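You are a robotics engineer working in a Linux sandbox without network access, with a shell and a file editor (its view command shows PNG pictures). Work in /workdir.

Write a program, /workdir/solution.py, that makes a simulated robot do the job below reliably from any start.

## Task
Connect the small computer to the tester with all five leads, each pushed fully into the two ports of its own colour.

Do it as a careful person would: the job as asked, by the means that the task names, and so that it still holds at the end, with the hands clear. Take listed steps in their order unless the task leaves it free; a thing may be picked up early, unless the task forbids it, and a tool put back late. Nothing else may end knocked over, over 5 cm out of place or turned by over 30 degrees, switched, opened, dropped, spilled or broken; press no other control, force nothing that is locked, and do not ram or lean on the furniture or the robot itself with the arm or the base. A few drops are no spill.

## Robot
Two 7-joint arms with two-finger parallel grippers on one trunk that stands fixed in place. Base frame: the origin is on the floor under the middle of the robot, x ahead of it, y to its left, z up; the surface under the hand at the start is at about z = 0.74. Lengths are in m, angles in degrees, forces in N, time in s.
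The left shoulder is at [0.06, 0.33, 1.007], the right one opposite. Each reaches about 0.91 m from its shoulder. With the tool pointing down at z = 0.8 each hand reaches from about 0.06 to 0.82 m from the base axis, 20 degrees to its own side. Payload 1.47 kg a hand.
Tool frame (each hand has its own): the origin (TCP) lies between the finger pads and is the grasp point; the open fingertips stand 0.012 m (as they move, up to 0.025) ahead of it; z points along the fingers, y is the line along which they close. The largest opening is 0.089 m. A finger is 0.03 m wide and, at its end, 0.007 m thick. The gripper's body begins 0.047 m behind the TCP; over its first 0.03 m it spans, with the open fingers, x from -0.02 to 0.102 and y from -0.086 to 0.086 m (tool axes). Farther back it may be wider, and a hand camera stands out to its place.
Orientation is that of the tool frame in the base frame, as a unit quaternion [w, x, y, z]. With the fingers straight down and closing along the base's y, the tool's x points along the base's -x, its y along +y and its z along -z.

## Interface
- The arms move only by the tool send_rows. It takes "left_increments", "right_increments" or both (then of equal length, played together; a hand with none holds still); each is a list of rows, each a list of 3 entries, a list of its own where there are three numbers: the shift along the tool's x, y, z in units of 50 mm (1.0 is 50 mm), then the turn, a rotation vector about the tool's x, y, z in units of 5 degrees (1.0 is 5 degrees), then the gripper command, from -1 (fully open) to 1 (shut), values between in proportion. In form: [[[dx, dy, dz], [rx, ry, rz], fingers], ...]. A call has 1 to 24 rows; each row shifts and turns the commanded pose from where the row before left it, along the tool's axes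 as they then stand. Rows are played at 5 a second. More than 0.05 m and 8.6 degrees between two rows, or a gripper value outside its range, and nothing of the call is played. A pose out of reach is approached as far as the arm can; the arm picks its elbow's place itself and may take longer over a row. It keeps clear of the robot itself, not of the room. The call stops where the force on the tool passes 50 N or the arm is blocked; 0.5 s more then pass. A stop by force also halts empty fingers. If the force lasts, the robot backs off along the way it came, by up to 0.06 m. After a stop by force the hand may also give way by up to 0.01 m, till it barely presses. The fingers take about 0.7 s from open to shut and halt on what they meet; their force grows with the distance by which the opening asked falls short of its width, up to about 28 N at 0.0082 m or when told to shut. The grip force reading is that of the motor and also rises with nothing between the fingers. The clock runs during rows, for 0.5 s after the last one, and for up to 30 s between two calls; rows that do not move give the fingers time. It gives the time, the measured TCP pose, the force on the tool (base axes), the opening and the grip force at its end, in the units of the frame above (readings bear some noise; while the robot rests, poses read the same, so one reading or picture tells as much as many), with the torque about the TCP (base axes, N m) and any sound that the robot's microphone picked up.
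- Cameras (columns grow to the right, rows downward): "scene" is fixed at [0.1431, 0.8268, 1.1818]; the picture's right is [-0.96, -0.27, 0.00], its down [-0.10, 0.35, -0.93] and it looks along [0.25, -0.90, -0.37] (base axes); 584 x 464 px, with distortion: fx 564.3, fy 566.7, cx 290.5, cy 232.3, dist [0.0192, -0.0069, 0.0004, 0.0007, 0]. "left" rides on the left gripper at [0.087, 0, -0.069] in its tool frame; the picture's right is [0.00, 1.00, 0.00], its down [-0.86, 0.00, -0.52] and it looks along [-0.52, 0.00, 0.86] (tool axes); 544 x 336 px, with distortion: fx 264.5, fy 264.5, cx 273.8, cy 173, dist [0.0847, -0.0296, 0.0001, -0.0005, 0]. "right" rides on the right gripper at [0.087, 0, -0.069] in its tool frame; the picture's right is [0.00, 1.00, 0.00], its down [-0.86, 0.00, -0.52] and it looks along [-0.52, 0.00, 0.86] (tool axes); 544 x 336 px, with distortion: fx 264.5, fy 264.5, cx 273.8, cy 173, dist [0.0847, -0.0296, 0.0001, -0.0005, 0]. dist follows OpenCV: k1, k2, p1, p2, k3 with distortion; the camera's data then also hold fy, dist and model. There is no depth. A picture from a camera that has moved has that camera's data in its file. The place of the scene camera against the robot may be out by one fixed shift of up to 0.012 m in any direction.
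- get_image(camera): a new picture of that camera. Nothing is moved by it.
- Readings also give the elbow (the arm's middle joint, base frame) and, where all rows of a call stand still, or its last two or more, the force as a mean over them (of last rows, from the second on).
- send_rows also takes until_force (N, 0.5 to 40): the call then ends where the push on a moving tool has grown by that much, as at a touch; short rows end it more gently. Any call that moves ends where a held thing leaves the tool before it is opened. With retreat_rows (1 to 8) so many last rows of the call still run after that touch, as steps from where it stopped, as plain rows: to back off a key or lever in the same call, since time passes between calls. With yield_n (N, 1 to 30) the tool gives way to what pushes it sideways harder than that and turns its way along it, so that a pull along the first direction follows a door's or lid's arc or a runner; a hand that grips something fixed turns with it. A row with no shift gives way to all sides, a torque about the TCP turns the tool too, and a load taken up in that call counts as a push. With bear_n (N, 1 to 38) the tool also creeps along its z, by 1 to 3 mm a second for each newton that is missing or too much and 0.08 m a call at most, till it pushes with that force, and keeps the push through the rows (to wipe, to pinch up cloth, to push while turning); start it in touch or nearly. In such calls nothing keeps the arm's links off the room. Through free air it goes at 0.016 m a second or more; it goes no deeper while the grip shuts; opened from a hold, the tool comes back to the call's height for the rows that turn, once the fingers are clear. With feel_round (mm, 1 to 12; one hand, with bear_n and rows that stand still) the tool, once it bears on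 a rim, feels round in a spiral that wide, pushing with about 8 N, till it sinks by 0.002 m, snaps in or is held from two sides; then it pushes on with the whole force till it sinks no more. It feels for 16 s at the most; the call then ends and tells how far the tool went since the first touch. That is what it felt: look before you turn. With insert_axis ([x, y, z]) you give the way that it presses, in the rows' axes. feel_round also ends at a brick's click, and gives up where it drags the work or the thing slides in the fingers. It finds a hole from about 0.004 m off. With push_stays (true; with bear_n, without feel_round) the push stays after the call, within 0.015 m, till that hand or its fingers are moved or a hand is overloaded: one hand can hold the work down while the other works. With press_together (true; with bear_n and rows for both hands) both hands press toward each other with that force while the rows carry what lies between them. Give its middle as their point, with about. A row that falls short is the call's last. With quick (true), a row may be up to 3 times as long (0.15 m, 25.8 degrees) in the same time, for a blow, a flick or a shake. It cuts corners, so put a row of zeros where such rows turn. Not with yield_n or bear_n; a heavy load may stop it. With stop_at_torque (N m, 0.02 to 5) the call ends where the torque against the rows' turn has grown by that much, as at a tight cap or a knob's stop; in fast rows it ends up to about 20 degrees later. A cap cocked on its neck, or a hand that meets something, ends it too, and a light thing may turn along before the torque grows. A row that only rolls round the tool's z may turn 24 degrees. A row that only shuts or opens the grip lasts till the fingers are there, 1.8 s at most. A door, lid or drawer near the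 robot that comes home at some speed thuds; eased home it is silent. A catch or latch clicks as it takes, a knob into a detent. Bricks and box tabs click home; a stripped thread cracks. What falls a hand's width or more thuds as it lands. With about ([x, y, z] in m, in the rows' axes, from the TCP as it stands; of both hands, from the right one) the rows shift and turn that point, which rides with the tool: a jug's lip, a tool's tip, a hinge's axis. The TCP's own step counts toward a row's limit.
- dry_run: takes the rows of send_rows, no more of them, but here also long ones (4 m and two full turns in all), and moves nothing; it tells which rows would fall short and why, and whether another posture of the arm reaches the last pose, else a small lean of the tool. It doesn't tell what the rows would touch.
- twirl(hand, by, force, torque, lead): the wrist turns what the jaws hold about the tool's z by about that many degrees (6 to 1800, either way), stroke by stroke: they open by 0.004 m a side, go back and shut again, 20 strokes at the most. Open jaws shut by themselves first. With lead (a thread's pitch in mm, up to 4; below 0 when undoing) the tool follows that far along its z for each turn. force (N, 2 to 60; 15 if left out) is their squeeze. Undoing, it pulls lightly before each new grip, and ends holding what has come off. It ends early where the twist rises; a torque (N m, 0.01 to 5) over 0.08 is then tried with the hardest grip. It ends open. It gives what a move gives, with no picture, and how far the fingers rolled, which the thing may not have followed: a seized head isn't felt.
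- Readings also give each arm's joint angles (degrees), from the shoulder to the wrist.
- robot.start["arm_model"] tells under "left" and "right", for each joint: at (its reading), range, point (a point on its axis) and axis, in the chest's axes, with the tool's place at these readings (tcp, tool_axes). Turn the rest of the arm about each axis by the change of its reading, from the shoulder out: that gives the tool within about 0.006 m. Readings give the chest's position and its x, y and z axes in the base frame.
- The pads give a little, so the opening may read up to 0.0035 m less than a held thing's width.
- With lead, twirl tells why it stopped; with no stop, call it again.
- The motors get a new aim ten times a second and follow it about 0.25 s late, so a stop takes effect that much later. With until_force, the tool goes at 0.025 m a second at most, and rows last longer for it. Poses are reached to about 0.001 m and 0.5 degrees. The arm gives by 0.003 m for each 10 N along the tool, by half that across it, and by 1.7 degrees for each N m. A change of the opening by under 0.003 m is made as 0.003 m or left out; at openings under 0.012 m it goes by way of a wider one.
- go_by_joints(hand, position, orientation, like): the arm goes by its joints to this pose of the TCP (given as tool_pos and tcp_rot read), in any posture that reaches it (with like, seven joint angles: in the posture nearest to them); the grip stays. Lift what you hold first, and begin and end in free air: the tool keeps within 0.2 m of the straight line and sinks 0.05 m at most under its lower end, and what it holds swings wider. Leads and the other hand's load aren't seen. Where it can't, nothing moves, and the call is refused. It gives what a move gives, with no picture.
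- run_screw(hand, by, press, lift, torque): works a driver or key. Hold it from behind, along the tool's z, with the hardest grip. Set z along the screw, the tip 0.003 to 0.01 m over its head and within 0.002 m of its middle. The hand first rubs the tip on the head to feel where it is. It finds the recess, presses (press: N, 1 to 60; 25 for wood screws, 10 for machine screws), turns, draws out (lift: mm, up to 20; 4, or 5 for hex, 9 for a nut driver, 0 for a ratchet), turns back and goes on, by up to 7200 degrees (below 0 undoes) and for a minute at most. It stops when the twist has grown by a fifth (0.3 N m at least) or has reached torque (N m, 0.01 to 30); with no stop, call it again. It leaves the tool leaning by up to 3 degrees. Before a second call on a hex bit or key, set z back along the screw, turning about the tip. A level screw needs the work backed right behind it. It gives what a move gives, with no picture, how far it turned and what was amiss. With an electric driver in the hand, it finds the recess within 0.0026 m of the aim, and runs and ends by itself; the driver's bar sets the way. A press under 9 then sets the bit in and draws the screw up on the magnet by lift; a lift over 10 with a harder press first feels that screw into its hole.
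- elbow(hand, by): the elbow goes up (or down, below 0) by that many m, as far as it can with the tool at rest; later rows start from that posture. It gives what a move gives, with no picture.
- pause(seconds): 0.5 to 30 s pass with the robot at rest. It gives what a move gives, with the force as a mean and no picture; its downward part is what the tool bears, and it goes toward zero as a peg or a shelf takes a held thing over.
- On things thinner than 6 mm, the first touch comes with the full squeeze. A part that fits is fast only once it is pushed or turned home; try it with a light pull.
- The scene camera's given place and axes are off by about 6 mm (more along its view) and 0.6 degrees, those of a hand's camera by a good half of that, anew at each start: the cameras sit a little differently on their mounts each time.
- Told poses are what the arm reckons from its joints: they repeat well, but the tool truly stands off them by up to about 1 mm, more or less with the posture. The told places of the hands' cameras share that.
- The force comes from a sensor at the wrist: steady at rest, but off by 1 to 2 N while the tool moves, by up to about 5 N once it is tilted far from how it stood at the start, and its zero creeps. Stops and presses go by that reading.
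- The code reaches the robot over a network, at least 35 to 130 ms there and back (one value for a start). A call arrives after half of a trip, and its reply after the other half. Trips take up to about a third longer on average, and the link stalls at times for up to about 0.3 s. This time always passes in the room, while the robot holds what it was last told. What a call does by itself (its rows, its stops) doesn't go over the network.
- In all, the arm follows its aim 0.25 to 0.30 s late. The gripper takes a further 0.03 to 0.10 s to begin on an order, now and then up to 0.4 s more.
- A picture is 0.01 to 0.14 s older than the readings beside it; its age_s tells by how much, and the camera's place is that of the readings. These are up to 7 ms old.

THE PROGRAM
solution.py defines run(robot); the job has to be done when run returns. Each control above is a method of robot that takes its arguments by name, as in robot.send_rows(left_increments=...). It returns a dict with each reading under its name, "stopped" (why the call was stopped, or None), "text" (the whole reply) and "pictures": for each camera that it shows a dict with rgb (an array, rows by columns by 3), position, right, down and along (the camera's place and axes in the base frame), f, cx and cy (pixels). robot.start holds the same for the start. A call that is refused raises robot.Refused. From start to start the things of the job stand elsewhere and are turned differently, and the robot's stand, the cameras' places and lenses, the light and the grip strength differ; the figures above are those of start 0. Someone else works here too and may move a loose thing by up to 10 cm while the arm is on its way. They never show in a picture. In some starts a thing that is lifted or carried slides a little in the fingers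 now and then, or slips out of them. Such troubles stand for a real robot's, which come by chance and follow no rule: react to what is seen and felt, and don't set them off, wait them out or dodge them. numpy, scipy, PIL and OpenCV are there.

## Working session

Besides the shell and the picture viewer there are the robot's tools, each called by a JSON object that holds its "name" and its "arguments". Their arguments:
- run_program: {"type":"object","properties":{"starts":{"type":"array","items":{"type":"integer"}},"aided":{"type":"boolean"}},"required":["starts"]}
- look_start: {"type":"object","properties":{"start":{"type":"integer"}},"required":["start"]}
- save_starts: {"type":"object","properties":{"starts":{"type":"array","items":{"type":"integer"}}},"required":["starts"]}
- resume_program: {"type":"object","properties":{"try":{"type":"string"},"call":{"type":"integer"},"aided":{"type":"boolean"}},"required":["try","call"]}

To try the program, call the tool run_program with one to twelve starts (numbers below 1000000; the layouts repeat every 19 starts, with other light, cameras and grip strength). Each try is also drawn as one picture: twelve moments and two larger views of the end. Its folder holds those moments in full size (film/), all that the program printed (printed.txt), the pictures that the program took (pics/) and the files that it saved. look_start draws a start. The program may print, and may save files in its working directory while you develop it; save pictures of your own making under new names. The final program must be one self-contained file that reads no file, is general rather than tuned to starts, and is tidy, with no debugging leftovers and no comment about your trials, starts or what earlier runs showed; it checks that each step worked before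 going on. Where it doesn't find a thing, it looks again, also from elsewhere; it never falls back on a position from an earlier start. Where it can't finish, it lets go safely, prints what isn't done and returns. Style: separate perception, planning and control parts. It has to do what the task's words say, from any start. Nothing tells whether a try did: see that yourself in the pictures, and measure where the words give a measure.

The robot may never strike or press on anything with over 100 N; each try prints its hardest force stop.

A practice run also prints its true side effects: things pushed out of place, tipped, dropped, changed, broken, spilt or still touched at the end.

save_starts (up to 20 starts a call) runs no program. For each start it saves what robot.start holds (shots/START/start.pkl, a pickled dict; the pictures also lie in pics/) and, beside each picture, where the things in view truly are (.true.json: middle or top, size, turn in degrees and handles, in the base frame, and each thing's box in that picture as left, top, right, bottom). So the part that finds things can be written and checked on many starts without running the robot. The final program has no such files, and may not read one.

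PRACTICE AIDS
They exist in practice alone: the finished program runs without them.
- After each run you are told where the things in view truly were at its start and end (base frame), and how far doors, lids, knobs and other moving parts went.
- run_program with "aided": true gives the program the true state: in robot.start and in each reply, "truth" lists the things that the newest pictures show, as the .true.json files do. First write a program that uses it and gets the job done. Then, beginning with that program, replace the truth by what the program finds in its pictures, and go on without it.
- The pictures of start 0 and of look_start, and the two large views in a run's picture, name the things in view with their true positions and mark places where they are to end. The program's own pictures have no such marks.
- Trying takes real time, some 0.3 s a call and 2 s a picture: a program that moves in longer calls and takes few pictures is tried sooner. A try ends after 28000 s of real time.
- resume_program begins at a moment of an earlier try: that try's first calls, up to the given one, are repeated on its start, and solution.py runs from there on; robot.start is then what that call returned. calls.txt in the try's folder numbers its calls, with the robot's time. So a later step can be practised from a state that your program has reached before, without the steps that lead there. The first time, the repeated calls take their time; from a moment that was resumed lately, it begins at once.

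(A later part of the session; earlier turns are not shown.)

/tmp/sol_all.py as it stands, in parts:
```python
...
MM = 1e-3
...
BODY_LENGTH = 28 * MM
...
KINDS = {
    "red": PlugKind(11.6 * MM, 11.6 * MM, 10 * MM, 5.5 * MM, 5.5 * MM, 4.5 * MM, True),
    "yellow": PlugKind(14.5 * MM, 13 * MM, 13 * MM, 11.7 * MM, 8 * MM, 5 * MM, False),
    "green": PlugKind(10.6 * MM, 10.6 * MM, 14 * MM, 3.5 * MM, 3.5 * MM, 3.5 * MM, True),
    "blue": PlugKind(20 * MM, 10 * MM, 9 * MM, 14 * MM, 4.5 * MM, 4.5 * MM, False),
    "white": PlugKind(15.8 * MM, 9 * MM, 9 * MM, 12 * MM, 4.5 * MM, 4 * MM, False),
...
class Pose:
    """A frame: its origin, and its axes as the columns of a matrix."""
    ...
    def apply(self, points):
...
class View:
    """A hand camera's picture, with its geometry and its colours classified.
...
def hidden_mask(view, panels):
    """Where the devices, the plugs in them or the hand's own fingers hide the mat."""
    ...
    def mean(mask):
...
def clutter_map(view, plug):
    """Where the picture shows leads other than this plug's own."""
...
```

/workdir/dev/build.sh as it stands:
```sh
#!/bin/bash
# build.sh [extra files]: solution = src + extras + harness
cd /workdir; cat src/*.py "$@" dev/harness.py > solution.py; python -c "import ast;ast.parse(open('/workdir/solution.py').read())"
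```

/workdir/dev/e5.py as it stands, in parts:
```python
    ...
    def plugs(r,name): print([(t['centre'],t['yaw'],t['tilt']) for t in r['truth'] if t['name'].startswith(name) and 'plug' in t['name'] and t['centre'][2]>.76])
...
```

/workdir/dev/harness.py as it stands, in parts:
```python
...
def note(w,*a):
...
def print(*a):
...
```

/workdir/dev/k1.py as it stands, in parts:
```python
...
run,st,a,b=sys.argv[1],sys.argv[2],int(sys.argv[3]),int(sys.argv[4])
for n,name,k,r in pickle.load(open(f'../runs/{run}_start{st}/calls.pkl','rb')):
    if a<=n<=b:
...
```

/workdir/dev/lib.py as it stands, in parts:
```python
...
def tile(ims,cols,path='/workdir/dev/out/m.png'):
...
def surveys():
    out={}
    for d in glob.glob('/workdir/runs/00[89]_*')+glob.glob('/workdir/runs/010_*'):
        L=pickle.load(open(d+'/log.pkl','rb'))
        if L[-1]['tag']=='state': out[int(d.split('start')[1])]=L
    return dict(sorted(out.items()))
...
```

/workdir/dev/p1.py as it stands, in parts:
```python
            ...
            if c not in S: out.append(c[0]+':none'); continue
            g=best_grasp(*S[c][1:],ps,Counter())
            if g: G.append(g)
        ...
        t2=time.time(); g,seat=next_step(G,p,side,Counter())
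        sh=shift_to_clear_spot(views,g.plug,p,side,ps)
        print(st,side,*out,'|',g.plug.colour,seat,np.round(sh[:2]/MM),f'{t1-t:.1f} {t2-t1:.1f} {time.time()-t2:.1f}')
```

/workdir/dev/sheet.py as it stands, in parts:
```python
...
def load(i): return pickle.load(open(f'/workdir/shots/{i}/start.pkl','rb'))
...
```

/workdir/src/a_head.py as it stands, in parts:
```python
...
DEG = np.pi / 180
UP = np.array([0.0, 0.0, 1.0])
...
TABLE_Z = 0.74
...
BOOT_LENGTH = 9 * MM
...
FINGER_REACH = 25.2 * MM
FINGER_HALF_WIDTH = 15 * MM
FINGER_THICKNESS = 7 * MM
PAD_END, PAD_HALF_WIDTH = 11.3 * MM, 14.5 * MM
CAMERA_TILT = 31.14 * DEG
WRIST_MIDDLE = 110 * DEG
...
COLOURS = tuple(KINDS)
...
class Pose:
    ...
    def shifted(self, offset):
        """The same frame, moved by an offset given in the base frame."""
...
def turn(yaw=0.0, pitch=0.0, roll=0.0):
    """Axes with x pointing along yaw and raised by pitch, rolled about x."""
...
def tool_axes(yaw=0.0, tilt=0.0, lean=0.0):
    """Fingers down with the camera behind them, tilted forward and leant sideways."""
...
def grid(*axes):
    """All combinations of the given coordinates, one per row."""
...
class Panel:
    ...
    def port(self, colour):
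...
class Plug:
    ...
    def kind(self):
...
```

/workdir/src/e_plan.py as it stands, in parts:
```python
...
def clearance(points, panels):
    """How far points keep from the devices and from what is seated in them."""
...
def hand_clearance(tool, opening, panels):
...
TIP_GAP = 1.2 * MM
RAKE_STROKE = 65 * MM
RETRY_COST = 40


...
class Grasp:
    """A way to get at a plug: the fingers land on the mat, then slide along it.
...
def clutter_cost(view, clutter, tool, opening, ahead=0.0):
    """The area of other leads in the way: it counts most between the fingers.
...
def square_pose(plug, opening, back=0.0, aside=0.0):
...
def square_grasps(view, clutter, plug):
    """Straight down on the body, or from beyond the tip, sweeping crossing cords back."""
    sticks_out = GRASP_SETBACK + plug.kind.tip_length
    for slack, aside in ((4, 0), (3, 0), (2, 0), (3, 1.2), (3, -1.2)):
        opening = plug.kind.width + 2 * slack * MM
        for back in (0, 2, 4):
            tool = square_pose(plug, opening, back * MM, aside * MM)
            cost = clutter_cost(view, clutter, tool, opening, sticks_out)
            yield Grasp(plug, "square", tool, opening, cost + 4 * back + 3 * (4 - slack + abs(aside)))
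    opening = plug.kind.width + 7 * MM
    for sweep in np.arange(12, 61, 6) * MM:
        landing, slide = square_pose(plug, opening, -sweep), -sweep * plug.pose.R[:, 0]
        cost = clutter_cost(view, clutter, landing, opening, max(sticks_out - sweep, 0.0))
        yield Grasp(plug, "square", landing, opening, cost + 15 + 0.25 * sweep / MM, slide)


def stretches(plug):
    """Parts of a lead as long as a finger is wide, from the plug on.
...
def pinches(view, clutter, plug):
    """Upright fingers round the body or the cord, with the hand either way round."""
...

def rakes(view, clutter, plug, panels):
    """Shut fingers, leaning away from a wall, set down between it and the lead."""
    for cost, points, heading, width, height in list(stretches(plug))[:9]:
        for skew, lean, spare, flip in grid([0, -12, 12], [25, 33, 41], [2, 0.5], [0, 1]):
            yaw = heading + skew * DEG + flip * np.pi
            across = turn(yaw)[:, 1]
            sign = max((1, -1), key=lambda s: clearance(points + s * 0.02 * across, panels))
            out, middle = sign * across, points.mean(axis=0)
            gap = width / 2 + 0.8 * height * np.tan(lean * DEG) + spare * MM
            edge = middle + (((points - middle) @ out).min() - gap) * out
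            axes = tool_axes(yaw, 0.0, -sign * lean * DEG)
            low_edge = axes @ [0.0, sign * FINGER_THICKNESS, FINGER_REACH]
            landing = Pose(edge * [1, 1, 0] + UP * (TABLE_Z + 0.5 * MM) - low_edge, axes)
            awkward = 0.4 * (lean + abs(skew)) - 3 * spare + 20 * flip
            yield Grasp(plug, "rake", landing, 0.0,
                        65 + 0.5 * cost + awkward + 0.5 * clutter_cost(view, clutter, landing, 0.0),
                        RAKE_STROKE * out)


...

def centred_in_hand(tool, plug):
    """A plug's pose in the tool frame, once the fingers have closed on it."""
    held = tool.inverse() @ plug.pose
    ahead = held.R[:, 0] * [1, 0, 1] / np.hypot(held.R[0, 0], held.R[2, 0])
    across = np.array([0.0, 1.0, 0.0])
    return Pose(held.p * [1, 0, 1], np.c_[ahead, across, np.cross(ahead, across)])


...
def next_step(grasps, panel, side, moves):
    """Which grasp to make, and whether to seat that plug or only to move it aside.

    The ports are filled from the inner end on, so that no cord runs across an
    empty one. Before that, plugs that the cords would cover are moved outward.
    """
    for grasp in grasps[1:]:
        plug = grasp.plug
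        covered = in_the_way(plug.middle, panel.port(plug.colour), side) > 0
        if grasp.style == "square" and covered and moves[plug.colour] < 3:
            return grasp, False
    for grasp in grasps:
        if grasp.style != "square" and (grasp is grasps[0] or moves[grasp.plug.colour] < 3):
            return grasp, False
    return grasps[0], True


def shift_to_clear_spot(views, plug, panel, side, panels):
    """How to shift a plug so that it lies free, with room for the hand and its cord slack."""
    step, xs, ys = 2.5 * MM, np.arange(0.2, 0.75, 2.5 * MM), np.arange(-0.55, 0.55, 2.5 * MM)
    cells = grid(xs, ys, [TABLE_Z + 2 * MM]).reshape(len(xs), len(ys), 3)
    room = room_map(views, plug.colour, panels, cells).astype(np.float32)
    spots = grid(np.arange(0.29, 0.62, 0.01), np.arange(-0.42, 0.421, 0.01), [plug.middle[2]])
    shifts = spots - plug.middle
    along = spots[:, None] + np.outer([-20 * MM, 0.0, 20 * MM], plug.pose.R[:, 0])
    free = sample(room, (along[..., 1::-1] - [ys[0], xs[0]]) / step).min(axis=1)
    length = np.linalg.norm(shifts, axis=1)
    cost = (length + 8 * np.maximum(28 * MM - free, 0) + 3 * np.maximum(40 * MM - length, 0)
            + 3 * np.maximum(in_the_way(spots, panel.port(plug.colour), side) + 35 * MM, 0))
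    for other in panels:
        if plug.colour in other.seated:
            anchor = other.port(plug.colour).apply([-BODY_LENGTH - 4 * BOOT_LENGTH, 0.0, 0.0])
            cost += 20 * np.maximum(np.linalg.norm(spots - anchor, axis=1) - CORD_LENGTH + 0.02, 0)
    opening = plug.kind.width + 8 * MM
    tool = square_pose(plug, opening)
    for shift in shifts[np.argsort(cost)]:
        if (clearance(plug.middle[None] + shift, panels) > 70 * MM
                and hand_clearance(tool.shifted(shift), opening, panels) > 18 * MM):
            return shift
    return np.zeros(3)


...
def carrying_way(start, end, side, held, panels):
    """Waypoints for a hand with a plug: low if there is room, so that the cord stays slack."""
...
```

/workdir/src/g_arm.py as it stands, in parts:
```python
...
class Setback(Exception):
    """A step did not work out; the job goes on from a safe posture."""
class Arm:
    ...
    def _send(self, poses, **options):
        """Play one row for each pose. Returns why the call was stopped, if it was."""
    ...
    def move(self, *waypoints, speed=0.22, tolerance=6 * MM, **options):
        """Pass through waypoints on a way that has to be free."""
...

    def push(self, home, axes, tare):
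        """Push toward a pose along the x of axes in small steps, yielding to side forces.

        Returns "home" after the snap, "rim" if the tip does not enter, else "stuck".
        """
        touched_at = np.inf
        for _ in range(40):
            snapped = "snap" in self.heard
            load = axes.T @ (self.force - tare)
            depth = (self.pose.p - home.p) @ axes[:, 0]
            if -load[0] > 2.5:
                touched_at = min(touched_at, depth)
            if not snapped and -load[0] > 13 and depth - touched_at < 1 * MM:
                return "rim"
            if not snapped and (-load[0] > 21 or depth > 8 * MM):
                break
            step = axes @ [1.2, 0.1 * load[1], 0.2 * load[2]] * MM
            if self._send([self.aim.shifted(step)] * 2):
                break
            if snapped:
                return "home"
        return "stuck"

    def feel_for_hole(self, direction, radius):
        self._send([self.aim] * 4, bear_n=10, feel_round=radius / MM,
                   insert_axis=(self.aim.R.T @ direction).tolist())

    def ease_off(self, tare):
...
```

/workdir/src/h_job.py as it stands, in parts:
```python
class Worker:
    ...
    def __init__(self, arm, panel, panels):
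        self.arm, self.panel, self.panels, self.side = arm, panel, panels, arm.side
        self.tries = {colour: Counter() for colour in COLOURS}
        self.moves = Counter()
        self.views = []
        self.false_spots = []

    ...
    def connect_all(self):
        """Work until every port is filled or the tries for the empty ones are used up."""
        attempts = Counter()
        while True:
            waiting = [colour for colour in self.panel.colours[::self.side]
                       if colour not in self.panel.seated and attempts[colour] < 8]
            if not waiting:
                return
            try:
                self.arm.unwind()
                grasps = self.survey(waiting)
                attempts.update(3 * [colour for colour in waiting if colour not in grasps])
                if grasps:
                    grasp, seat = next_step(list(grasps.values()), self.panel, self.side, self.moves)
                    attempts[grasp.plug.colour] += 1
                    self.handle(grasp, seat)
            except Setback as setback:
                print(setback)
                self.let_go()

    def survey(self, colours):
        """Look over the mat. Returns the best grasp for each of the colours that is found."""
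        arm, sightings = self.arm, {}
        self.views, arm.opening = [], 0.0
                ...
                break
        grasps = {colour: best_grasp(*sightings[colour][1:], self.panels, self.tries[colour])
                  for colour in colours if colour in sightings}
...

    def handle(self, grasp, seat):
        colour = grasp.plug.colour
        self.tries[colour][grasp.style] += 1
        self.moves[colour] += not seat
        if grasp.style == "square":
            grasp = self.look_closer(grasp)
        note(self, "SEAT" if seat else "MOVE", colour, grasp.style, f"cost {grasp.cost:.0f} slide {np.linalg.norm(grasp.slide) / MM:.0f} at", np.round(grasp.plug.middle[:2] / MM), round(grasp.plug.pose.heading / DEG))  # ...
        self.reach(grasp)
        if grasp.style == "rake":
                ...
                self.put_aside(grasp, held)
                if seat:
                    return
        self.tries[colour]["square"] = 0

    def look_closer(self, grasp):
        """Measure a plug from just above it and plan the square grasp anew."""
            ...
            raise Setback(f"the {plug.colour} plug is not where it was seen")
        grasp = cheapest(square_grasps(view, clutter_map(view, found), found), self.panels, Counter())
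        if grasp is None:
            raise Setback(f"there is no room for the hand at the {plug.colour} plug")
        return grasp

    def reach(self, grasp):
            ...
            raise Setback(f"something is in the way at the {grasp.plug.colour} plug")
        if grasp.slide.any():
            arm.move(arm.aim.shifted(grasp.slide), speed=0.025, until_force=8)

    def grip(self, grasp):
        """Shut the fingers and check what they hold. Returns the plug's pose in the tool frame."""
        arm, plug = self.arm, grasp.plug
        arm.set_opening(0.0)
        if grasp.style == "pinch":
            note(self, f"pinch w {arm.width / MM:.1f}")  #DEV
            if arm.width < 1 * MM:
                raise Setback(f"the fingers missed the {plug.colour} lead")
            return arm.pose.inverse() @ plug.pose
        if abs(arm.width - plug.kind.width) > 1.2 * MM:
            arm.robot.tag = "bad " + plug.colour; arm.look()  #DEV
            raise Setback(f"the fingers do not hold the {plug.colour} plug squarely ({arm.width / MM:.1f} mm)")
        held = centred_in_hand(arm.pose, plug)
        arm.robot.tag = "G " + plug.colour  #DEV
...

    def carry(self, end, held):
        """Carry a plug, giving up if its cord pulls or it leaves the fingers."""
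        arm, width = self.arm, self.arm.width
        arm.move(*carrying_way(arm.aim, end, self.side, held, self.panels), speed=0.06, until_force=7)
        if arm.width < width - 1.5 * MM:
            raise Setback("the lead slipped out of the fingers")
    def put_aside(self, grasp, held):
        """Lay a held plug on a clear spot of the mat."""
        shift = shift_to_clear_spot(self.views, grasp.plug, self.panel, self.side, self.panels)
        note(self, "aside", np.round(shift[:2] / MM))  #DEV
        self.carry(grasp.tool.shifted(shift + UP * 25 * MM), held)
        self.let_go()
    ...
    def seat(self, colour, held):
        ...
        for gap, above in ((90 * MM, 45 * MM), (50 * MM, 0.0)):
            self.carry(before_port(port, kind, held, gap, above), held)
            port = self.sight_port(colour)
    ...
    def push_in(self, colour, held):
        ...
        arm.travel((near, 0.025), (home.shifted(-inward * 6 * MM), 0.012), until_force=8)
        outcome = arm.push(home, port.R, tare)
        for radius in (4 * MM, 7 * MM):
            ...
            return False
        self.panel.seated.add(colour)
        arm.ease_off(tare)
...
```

```bash
cd /workdir/dev && cat > v1.py <<'E'
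from lib import *
# usage: v1.py run cols start:tag[:k] or start:N (first picture at or after call N)
run,cols=sys.argv[1],int(sys.argv[2]); ims=[]
for a in sys.argv[3:]:
    st,tag,*k=a.split(':'); L=[e for e in pickle.load(open(glob.glob(f'../runs/{run}_start{st}')[0]+'/log.pkl','rb')) if 'picture' in e]
    es=[e for e in L if e['n']>=int(tag)][:1] if tag.isdigit() else [e for e in L if e['tag'].startswith(tag)]
    if k: es=[es[int(j)] for j in k[0].split(',')]
    for e in es:
        im=np.ascontiguousarray(e['picture']['rgb'][::-1,::-1] if e['cam']!='scene' else e['picture']['rgb']).copy(); cv2.putText(im,f"{st} {e['n']} {e['cam'][0]} {e['tag']}",(4,330),0,.55,(255,255,0),1); ims.append(im)
tile(ims,cols)
E
python v1.py 012 3 13:86 13:91 13:98 13:104 7:299 7:332 7:337 7:340 7:357; python k1.py 012 13 96 99; python k1.py 012 7 341 356 30
```

```text
96 l send 6 {'until_force': 8} t158 [477.5 115.8 766.7] yaw95 z [-0.01  0.07 -1.  ] F [0.1 0.3 0.9] T [-0.02  0.04 -0.02] w22.0 
97 l send 1 {} t159 [477.5 115.9 766.7] yaw95 z [-0.01  0.06 -1.  ] F [0.  0.2 0.5] T [-0.01  0.03 -0.01] w14.4 
99 l send 20 {'until_force': 7} t163 [476.4 110.3 844.5] yaw94 z [-0.    0.06 -1.  ] F [ 0.3 -3.8 -0.9] T [ 0.01  0.05 -0.01] w14.4 stopped in row 9 (
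341 r send 4 {} t573 [ 492.9 -170.3  803.6] yaw0 z [ 0.07 -0.   -1.  ] F [ 0.6  0.2 -0.1] T [-0.02  0.1  -0.02] w20.1 
342 r send 9 {'until_force': 8} t576 [ 518.2 -169.9  803.5] yaw0 z [ 0.06  0.01 -1.  ] F [-6.9  0.1  2. ] T [0.01 0.18 0.02] w20.1 
343 r send 2 {} t577 [ 518.2 -169.9  803.6] yaw0 z [ 0.06  0.01 -1.  ] F [-7.7  0.7  0.9] T [0.   0.24 0.04] w20.1 
344 r send 2 {} t578 [ 518.3 -169.9  803.7] yaw0 z [ 0.06  0.   -1.  ] F [-10.5  -0.6   1.8] T [0.02 0.28 0.03] w20.1 
345 r send 2 {} t579 [ 518.4 -169.9  803.7] yaw0 z [ 0.05  0.   -1.  ] F [-12.3  -0.8   2.4] T [0.05 0.27 0.04] w20.1 
346 r send 2 {} t580 [ 518.5 -169.9  803.8] yaw0 z [ 0.05  0.   -1.  ] F [-13.2  -0.5   0.8] T [0.03 0.34 0.05] w20.1 
347 r send 2 {} t581 [ 518.8 -171.2  804.2] yaw0 z [ 0.07  0.   -1.  ] F [-1.5  0.4 -3.6] T [ 0.03  0.21 -0.01] w20.1 
348 r send 4 {'bear_n': 10} t598 [ 523.2 -171.   804.5] yaw-1 z [ 0.05 -0.01 -1.  ] F [ -9.8 -10.5   0.2] T [-0.2   0.28 -0.32] w20.1 
349 r send 2 {} t599 [ 523.2 -171.   804.6] yaw-1 z [ 0.05 -0.01 -1.  ] F [-11.2  -9.2   0.7] T [-0.24  0.3  -0.3 ] w20.1 
350 r send 2 {} t600 [ 523.3 -171.1  804.6] yaw-1 z [ 0.05 -0.01 -1.  ] F [-12.8  -7.9   1.1] T [-0.21  0.31 -0.26] w20.1 
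351 r send 2 {} t602 [ 523.  -171.5  804.3] yaw-0 z [ 0.06 -0.   -1.  ] F [-0.3 -2.6 -5.1] T [-0.12  0.24 -0.12] w20.1 
352 r send 4 {'bear_n': 10} t619 [ 523.8 -173.   805.1] yaw1 z [ 0.05  0.05 -1.  ] F [-7.  12.4 -0.5] T [-0.06  0.2   0.3 ] w20.1 
353 r send 2 {} t620 [ 523.8 -173.1  805.1] yaw1 z [ 0.05  0.05 -1.  ] F [-9.4 11.1  0.4] T [-0.02  0.2   0.35] w20.1 
354 r send 2 {} t621 [ 524.  -173.   805.3] yaw1 z [ 0.05  0.05 -1.  ] F [-13.2   8.8   1.6] T [-0.04  0.26  0.3 ] w20.1 
355 r send 11 {} t624 [ 470.5 -179.4  803. ] yaw-1 z [ 0.08 -0.01 -1.  ] F [ 0.5  0.3 -0.2] T [-0.02  0.08 -0.02] w20.1 
356 r send 9 {'until_force': 4} t626 [ 470.6 -180.1  770. ] yaw-1 z [ 0.08 -0.01 -1.  ] F [0.5 0.  0.3] T [ 0.01  0.1  -0.02] w20.1 stopped in row 9 (right hand):
```

View /workdir/dev/out/m.png

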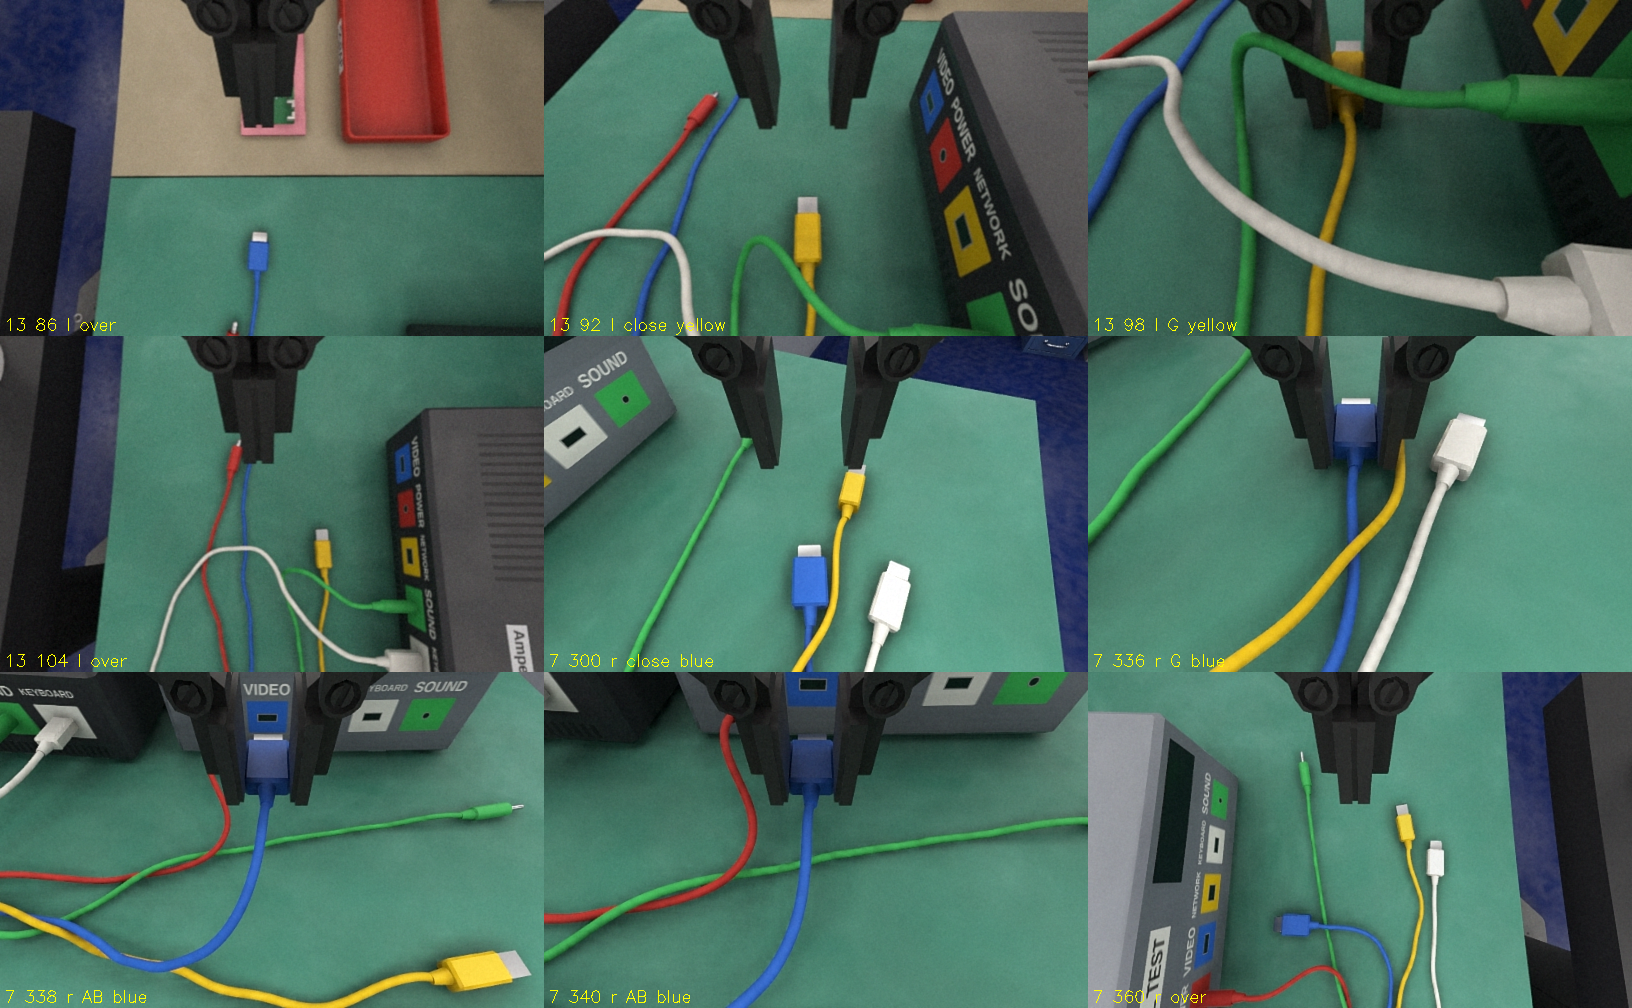

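```bash
cd /workdir/dev && python k1.py 012 13 260 278 0 | awk '{print $1,$0}' | sed -e 's/send [0-9]* {.*} //' -e 's/z \[[^]]*\]//' | cut -d' ' -f2- | tr -s ' '; python - <<'E'
from lib import *
for st,ns in ((7,(336,338,340)),(13,range(250,260))):
  L=[e for e in pickle.load(open(f'../runs/012_start{st}/log.pkl','rb')) if e.get('n') in ns and 'held' in e]
  for e in L:
    col=e['tag'].split()[1]; T=View(e['picture'],np.zeros(6)).tool; P=T@Pose(*e['held']); c=P.apply([-(BODY_LENGTH-KINDS[col].tip_length)/2,0,0])
    x=min([x for x in e['truth'] if x['name'].startswith(col) and 'plug' in x['name']],key=lambda x:np.linalg.norm(x['centre']-c))
    print(st,e['n'],e['tag'],P.R.T@(x['centre']-c)/MM,{k:v for k,v in x.items() if k not in('name','centre','box')})
E
python v1.py 012 3 13:318 13:cal:2 13:540 1:220 4:256 13:255
```

```text
260 l t410 [467.3 209.9 802.1] yaw-0 F [ 0.1 -0.7 0.7] T [0.11 0.02 0. ] w20.0 
262 l t412 [492.9 209.8 801.7] yaw-0 F [ 0.3 -0.2 0.7] T [0.03 0.05 0. ] w20.0 
263 l t414 [519.3 210.1 800.7] yaw-1 F [-3.6 -0.3 0.1] T [0.06 0.09 0. ] w20.0 
264 l t415 [519.7 209.9 800.7] yaw-1 F [-6. -0.2 1. ] T [0.1 0.05 0.02] w20.0 
265 l t416 [519.9 209.9 800.7] yaw-0 F [-7.2 -0.1 1.6] T [0.12 0.05 0.02] w20.0 
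266 l t417 [520.1 209.8 800.7] yaw-0 F [-9.6 0.7 2.7] T [0.13 0.05 0.03] w20.0 
267 l t418 [520.2 209.9 800.9] yaw-1 F [-11.3 0.1 2.1] T [0.09 0.13 0. ] w20.0 
268 l t419 [520.8 209.9 801. ] yaw-1 F [-11.1 0.3 1.8] T [0.08 0.2 0.01] w20.0 
269 l t420 [521.1 209.8 801. ] yaw-0 F [-13.4 -0.8 2.8] T [ 0.06 0.22 -0.04] w20.0 
270 l t421 [521.2 209.8 801. ] yaw-0 F [-15.4 0.2 4.2] T [ 0.07 0.22 -0.02] w20.0 
271 l t422 [521.5 209.8 801.2] yaw-0 F [-16. 0.6 3.2] T [ 0.07 0.26 -0.01] w20.0 
272 l t423 [521.8 209.9 801.3] yaw-0 F [-18.1 -0.1 3.9] T [ 0.08 0.28 -0.02] w20.0 
273 l t424 [522.1 209.7 801.6] yaw-0 F [-19.4 0.4 3. ] T [ 0.08 0.31 -0.02] w20.0 
274 l t425 [523.9 210.4 801.2] yaw-0 F [-19.3 1. 2.5] T [0.05 0.29 0.02] w20.0 
275 l t426 [524.7 210.8 801.2] yaw-0 F [-18. 0.8 0.8] T [0.08 0.33 0.02] w20.0 
276 l t427 [525.7 211.1 801.2] yaw-0 F [-19.3 1.4 1.6] T [0.12 0.35 0.05] w20.0 
277 l t428 [525.8 211.1 801.3] yaw-0 F [-21.2 1.1 2.6] T [0.11 0.37 0.04] w20.0 
278 l t431 [467.7 210.6 802.5] yaw-0 F [ 0.1 -0.5 0.5] T [0.09 0.02 0.01] w20.0 
7 336 G blue [ 1.5  -1.35 -0.53] {'size': [0.02, 0.01, 0.037], 'yaw': -157.0, 'tilt': 90, 'foot_top_z': [0.74, 0.75]}
7 338 AB blue [ 0.25 -1.31 -0.11] {'size': [0.02, 0.01, 0.037], 'yaw': -91.0, 'tilt': 90, 'foot_top_z': [0.82, 0.83]}
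7 340 AB blue [-0.36 -1.04 -0.11] {'size': [0.02, 0.01, 0.037], 'yaw': -90.0, 'tilt': 90, 'foot_top_z': [0.774, 0.785]}
13 257 G blue [0.86 0.34 0.1 ] {'size': [0.02, 0.01, 0.037], 'yaw': -4.0, 'tilt': 90, 'foot_top_z': [0.74, 0.75]}
13 259 AB blue [ 1.3   1.19 -0.11] {'size': [0.02, 0.01, 0.037], 'yaw': -89.0, 'tilt': 93, 'foot_top_z': [0.819, 0.831]}
```

View /workdir/dev/out/m.png

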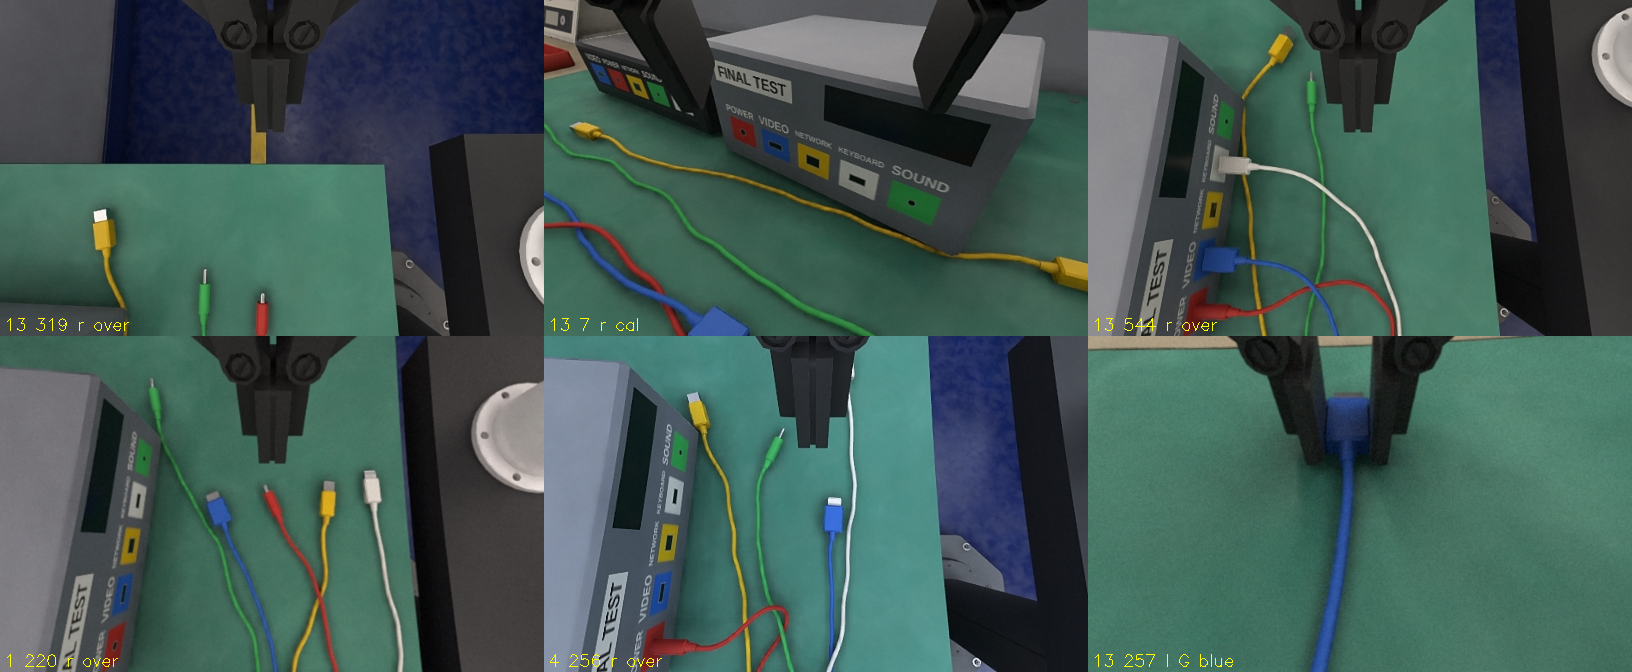

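```bash
cd /workdir && python - <<'E'
s=open('src/a_head.py').read()
s=s.replace("FINGER_THICKNESS = 7 * MM\n","FINGER_THICKNESS = 7 * MM\nFINGER_STEP = np.array([7.5, 10.2]) * MM  # a finger gets this much thicker, this far from its end\n")
open('src/a_head.py','w').write(s)

s=open('src/e_plan.py').read()
s=s.replace('''    opening = plug.kind.width + 7 * MM
    for sweep in np.arange(12, 61, 6) * MM:
        landing, slide = square_pose(plug, opening, -sweep), -sweep * plug.pose.R[:, 0]
        cost = clutter_cost(view, clutter, landing, opening, max(sticks_out - sweep, 0.0))
        yield Grasp(plug, "square", landing, opening, cost + 15 + 0.25 * sweep / MM, slide)
''','''    opening, unsafe = plug.kind.width + 7 * MM, np.maximum(clutter, hidden_mask(view, []))
    for sweep in np.arange(12, 55, 6) * MM:
        landing, slide = square_pose(plug, opening, -sweep), -sweep * plug.pose.R[:, 0]
        cost = 2 * clutter_cost(view, unsafe, landing, opening, max(sticks_out - sweep, 0.0))
        yield Grasp(plug, "square", landing, opening, cost + 15 + 0.5 * sweep / MM, slide)
''')
a=s.index("def rakes("); b=s.index("def centred_in_hand")
s=s[:a]+'''def rake_gap(width, height, lean):
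    """How far from a lead's axis leaning fingers can reach the mat; None if they would ride over it."""
    sine, cosine = np.sin(lean), np.cos(lean)
    step_out, step_up = FINGER_STEP @ [[cosine, -sine], [sine, cosine]] + [0.0, RAKE_GAP]
    if step_up > height + 0.3 * MM:
        return width / 2 + 0.8 * height * np.tan(lean)
    if step_up < 0.52 * height:
        return width / 2 + step_out + 0.8 * (height - step_up) * np.tan(lean)
    return None


def rakes(view, clutter, plug, panels):
    """Shut fingers, leaning away from a wall, set down between it and the lead."""
    for cost, points, heading, width, height in list(stretches(plug))[:14]:
        for skew, lean, spare, flip in grid([0, -12, 12], [22, 27, 32, 38], [2.5, 1], [0, 1]):
            gap = rake_gap(width, height, lean * DEG)
            if gap is None:
                continue
            yaw = heading + skew * DEG + flip * np.pi
            across = turn(yaw)[:, 1]
            sign = max((1, -1), key=lambda s: clearance(points + s * 0.02 * across, panels))
            out, middle = sign * across, points.mean(axis=0)
            edge = middle + (((points - middle) @ out).min() - gap - spare * MM) * out
            axes = tool_axes(yaw, 0.0, -sign * lean * DEG)
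            low_edge = axes @ [0.0, sign * FINGER_THICKNESS, FINGER_REACH]
            landing = Pose(edge * [1, 1, 0] + UP * (TABLE_Z + RAKE_GAP) - low_edge, axes)
            awkward = 0.4 * (lean + abs(skew)) - 3 * spare + 20 * flip
            yield Grasp(plug, "rake", landing, 0.0,
                        65 + 0.5 * cost + awkward + 0.5 * clutter_cost(view, clutter, landing, 0.0),
                        (RAKE_STROKE + gap) * out)


def cheapest(grasps, panels, tried):
    """The best of the grasps that leave room for the hand, shunning those tried in vain."""
    def cost(grasp):
        alike = [np.linalg.norm(old.landing.p - grasp.landing.p) < 12 * MM
                 for old in tried if old.style == grasp.style]
        return grasp.cost + 25 * len(alike) + 40 * sum(alike)

    for grasp in sorted(grasps, key=cost):
        if all(hand_clearance(pose, grasp.opening, panels) > 3 * MM
               for pose in (grasp.landing, grasp.tool)):
            return grasp
    return None


def best_grasp(view, plug, panels, tried):
    clutter = clutter_map(view, plug)
    grasps = [*square_grasps(view, clutter, plug), *pinches(view, clutter, plug)]
    if clearance(plug.cord[:12], panels) < 0.08:
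        grasps += rakes(view, clutter, plug, panels)
    return cheapest(grasps, panels, tried)


'''+s[b:]
s=s.replace("RAKE_STROKE = 65 * MM\nRETRY_COST = 40\n","RAKE_GAP = 0.6 * MM\nRAKE_STROKE = 60 * MM\n")
s=s.replace('''def shift_to_clear_spot(views, plug, panel, side, panels):
    """How to shift a plug so that it lies free, with room for the hand and its cord slack."""''','''def distance_to_lines(point, starts, end):
    """How far a point is from the straight lines that run from each start to the end."""
    ways = end - starts
    shares = np.clip(((point - starts) * ways).sum(axis=1) / ((ways ** 2).sum(axis=1) + 1e-9), 0, 1)
    return np.linalg.norm(starts + shares[:, None] * ways - point, axis=1)


def shift_to_clear_spot(views, plug, others, panel, side, panels):
    """How to shift a plug so that it lies free, its cord slack and off the other plugs."""''')
s=s.replace('''    for other in panels:
        if plug.colour in other.seated:
            anchor = other.port(plug.colour).apply([-BODY_LENGTH - 4 * BOOT_LENGTH, 0.0, 0.0])
''','''    for other in others:
        passing = distance_to_lines(other.middle, spots, plug.cord[:45][-1])
        cost += 4 * np.maximum(30 * MM - passing, 0)
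    for device in panels:
        if plug.colour in device.seated:
            anchor = device.port(plug.colour).apply([-BODY_LENGTH - 4 * BOOT_LENGTH, 0.0, 0.0])
''')
open('src/e_plan.py','w').write(s)

s=open('src/g_arm.py').read()
a=s.index("    def push(self"); b=s.index("    def feel_for_hole")
s=s[:a]+'''    def push(self, axes, tare):
        """Push along the x of axes in small steps, yielding to side forces, until a snap is heard.

        Gives up at a force that would shove the device away. Tells whether it snapped.
        """
        hard_steps = 0
        for _ in range(30):
            snapped, load = "snap" in self.heard, axes.T @ (self.force - tare)
            hard_steps += -load[0] > 18
            if not snapped and (-load[0] > 22 or hard_steps > 3):
                break
            step = axes @ [1.2, 0.1 * load[1], 0.2 * load[2]] * MM
            if self._send([self.aim.shifted(step)] * 2) or snapped:
                return snapped
        return False

'''+s[b:]
s=s.replace('''    def feel_for_hole(self, direction, radius):
        self._send([self.aim] * 4, bear_n=10, feel_round=radius / MM,
                   insert_axis=(self.aim.R.T @ direction).tolist())
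''','''    def feel_for_hole(self, direction):
        self._send([self.aim] * 4, bear_n=10, feel_round=4,
                   insert_axis=(self.aim.R.T @ direction).tolist())
''')
open('src/g_arm.py','w').write(s)

s=open('src/h_job.py').read()
s=s.replace('''        self.tries = {colour: Counter() for colour in COLOURS}
        self.moves = Counter()
        self.views = []
''','''        self.tried = {colour: [] for colour in COLOURS}
        self.moves, self.snags, self.misses = Counter(), Counter(), Counter()
        self.views, self.plugs = [], []
''').replace("attempts[colour] < 8","attempts[colour] < 12").replace("self.tries[colour])","self.tried[colour])")
s=s.replace('''        grasps = {colour: best_grasp(''','''        self.plugs = [plug for _, _, plug in sightings.values()]
        grasps = {colour: best_grasp(''')
s=s.replace('''        self.tries[colour][grasp.style] += 1
        self.moves[colour] += not seat
        if grasp.style == "square":
            grasp = self.look_closer(grasp)
''','''        self.moves[colour] += not seat
        if grasp.style == "square":
            grasp = self.look_closer(grasp)
        self.tried[colour].append(grasp)
''')
s=s.replace('''                if seat:
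                    return
        self.tries[colour]["square"] = 0
''','''        self.tried[colour] = [old for old in self.tried[colour] if old.style != "square"]
''')
s=s.replace('''        grasp = cheapest(square_grasps(view, clutter_map(view, found), found), self.panels, Counter())
        if grasp is None:
            raise Setback(f"there is no room for the hand at the {plug.colour} plug")
        return grasp
''','''        found.cord = plug.cord
        tried = self.tried[plug.colour]
        closer = cheapest(square_grasps(view, clutter_map(view, found), found), self.panels, tried)
        if closer is None:
            tried.append(grasp)
            raise Setback(f"there is no room for the hand at the {plug.colour} plug")
        return closer
''')
s=s.replace('''        if grasp.slide.any():
            arm.move(arm.aim.shifted(grasp.slide), speed=0.025, until_force=8)
''','''        if grasp.slide.any():
            self.drag(grasp.plug.colour, arm.aim.shifted(grasp.slide))

    def drag(self, colour, *waypoints):
        """Move a lead along. If it is caught, give up, and pull harder the next time."""
        limit = min(7 + 6 * self.snags[colour], 31)
        try:
            self.arm.move(*waypoints, speed=0.06, until_force=limit)
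        except Setback:
            note(self, "snag", limit, self.arm.force, self.arm.pose.p / MM)  #DEV
            self.snags[colour] += 1
            self.tried[colour] = self.tried[colour][:-1]
            raise
''')
a=s.index('        held = centred_in_hand(arm.pose, plug)'); b=s.index("    def carry(")
s=s[:a]+"        return centred_in_hand(arm.pose, plug)\n\n"+s[b:]
s=s.replace('''    def carry(self, end, held):''','''    def carry(self, colour, end, held):''').replace('''        arm.move(*carrying_way(arm.aim, end, self.side, held, self.panels), speed=0.06, until_force=7)
''','''        self.drag(colour, *carrying_way(arm.aim, end, self.side, held, self.panels))
''')
s=s.replace('''        shift = shift_to_clear_spot(self.views, grasp.plug, self.panel, self.side, self.panels)
''','''        plug = grasp.plug
        others = [other for other in self.plugs if other.colour != plug.colour]
        shift = shift_to_clear_spot(self.views, plug, others, self.panel, self.side, self.panels)
''').replace("self.carry(grasp.tool","self.carry(plug.colour, grasp.tool").replace("self.carry(before_port","self.carry(colour, before_port")
a=s.index('        outcome = arm.push(home'); b=s.index("        self.panel.seated.add")
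s=s[:a]+'''        if self.misses[colour] % 3 == 2:
            arm.feel_for_hole(inward)
        snapped = arm.push(port.R, tare)
        note(self, "home" if snapped else "STUCK", np.round(port.R.T @ (arm.pose.p - home.p) / MM, 1), np.round(port.R.T @ (arm.force - tare)))  #DEV
        if not snapped:
            self.misses[colour] += 1
            arm.aim = arm.pose
            return False
'''+s[b:]
open('src/h_job.py','w').write(s)
E
sed -i 's/Counter())$/[])/; s/ps,Counter())/ps,[])/; s/next_step(G,p,side,\[\])/next_step(G,p,side,Counter())/; s/shift_to_clear_spot(views,g.plug,p/shift_to_clear_spot(views,g.plug,[],p/' dev/p1.py
dev/build.sh; cd dev; python p1.py | grep -E "NO|ra" | cut -c1-120; python v1.py 012 3 4:inspect:0,1,2,3,4,5 7:inspect:0,3,4
```

```text
0 1 w0.99:sq0 g1.10:ra70 y1.12:sq0 r1.08:sq0 b1.11:sq0 | red False [44. 84.] 1.6 0.3 0.0
0 -1 r1.02:sq0 b1.14:sq0 y1.09:sq0 w1.07:sq0 g0.58:ra76 | green False [-244. -118.] 1.2 0.5 0.0
1 -1 r1.09:sq0 b1.08:ra71 y1.12:sq78 w1.03:sq0 g1.11:ra73 | blue False [-50.  -3.] 1.6 0.5 0.0
2 1 w0.97:sq0 g1.11:NO y1.05:ra71 r1.04:sq0 b1.12:sq0 | blue False [-1. 75.] 1.6 0.4 0.0
4 1 w1.00:sq0 g1.09:ra71 y1.09:sq0 r1.08:ra71 b1.11:sq0 | green False [-49.   3.] 1.8 0.5 0.0
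4 -1 r1.03:sq0 b1.12:sq33 y1.07:pi66 w1.06:sq0 g1.06:ra70 | yellow False [-27. -33.] 1.9 0.5 0.0
5 -1 r1.05:sq0 b1.09:sq0 y1.11:sq79 w1.08:sq0 g1.12:ra70 | green False [-56. -60.] 1.4 0.3 0.0
6 -1 r1.03:sq0 b1.10:sq0 y1.11:sq0 w0.99:sq0 g1.06:ra77 | green False [-102. -123.] 1.3 0.4 0.0
7 -1 r1.04:sq0 b1.10:NO y1.13:sq0 w0.99:sq0 g1.11:sq19 | yellow False [-47. -38.] 1.5 0.3 0.0
8 1 w1.01:sq0 g1.11:ra70 y1.12:sq0 r1.09:sq0 b1.11:sq0 | green False [-28.  55.] 1.4 0.3 0.0
8 -1 r0.97:pi58 b1.11:sq0 y1.11:sq0 w0.99:sq0 g1.10:ra70 | red False [-58. -43.] 1.4 0.3 0.0
9 -1 r1.08:sq0 b1.11:sq0 y1.11:sq0 w0.99:sq0 g1.11:ra73 | green False [-112.  -28.] 1.4 0.2 0.0
10 -1 r1.08:pi58 b1.10:sq0 y1.06:sq0 w1.01:sq0 g1.05:ra70 | red False [-43.  30.] 1.7 0.5 0.0
11 -1 r1.08:sq0 b1.12:sq0 y1.09:sq0 w1.02:sq0 g1.14:ra73 | green False [-45. -89.] 1.3 0.4 0.0
12 1 w1.03:sq0 g1.10:ra71 y1.06:pi46 r1.07:sq0 b1.12:sq0 | green False [-40. -28.] 1.4 0.5 0.0
```

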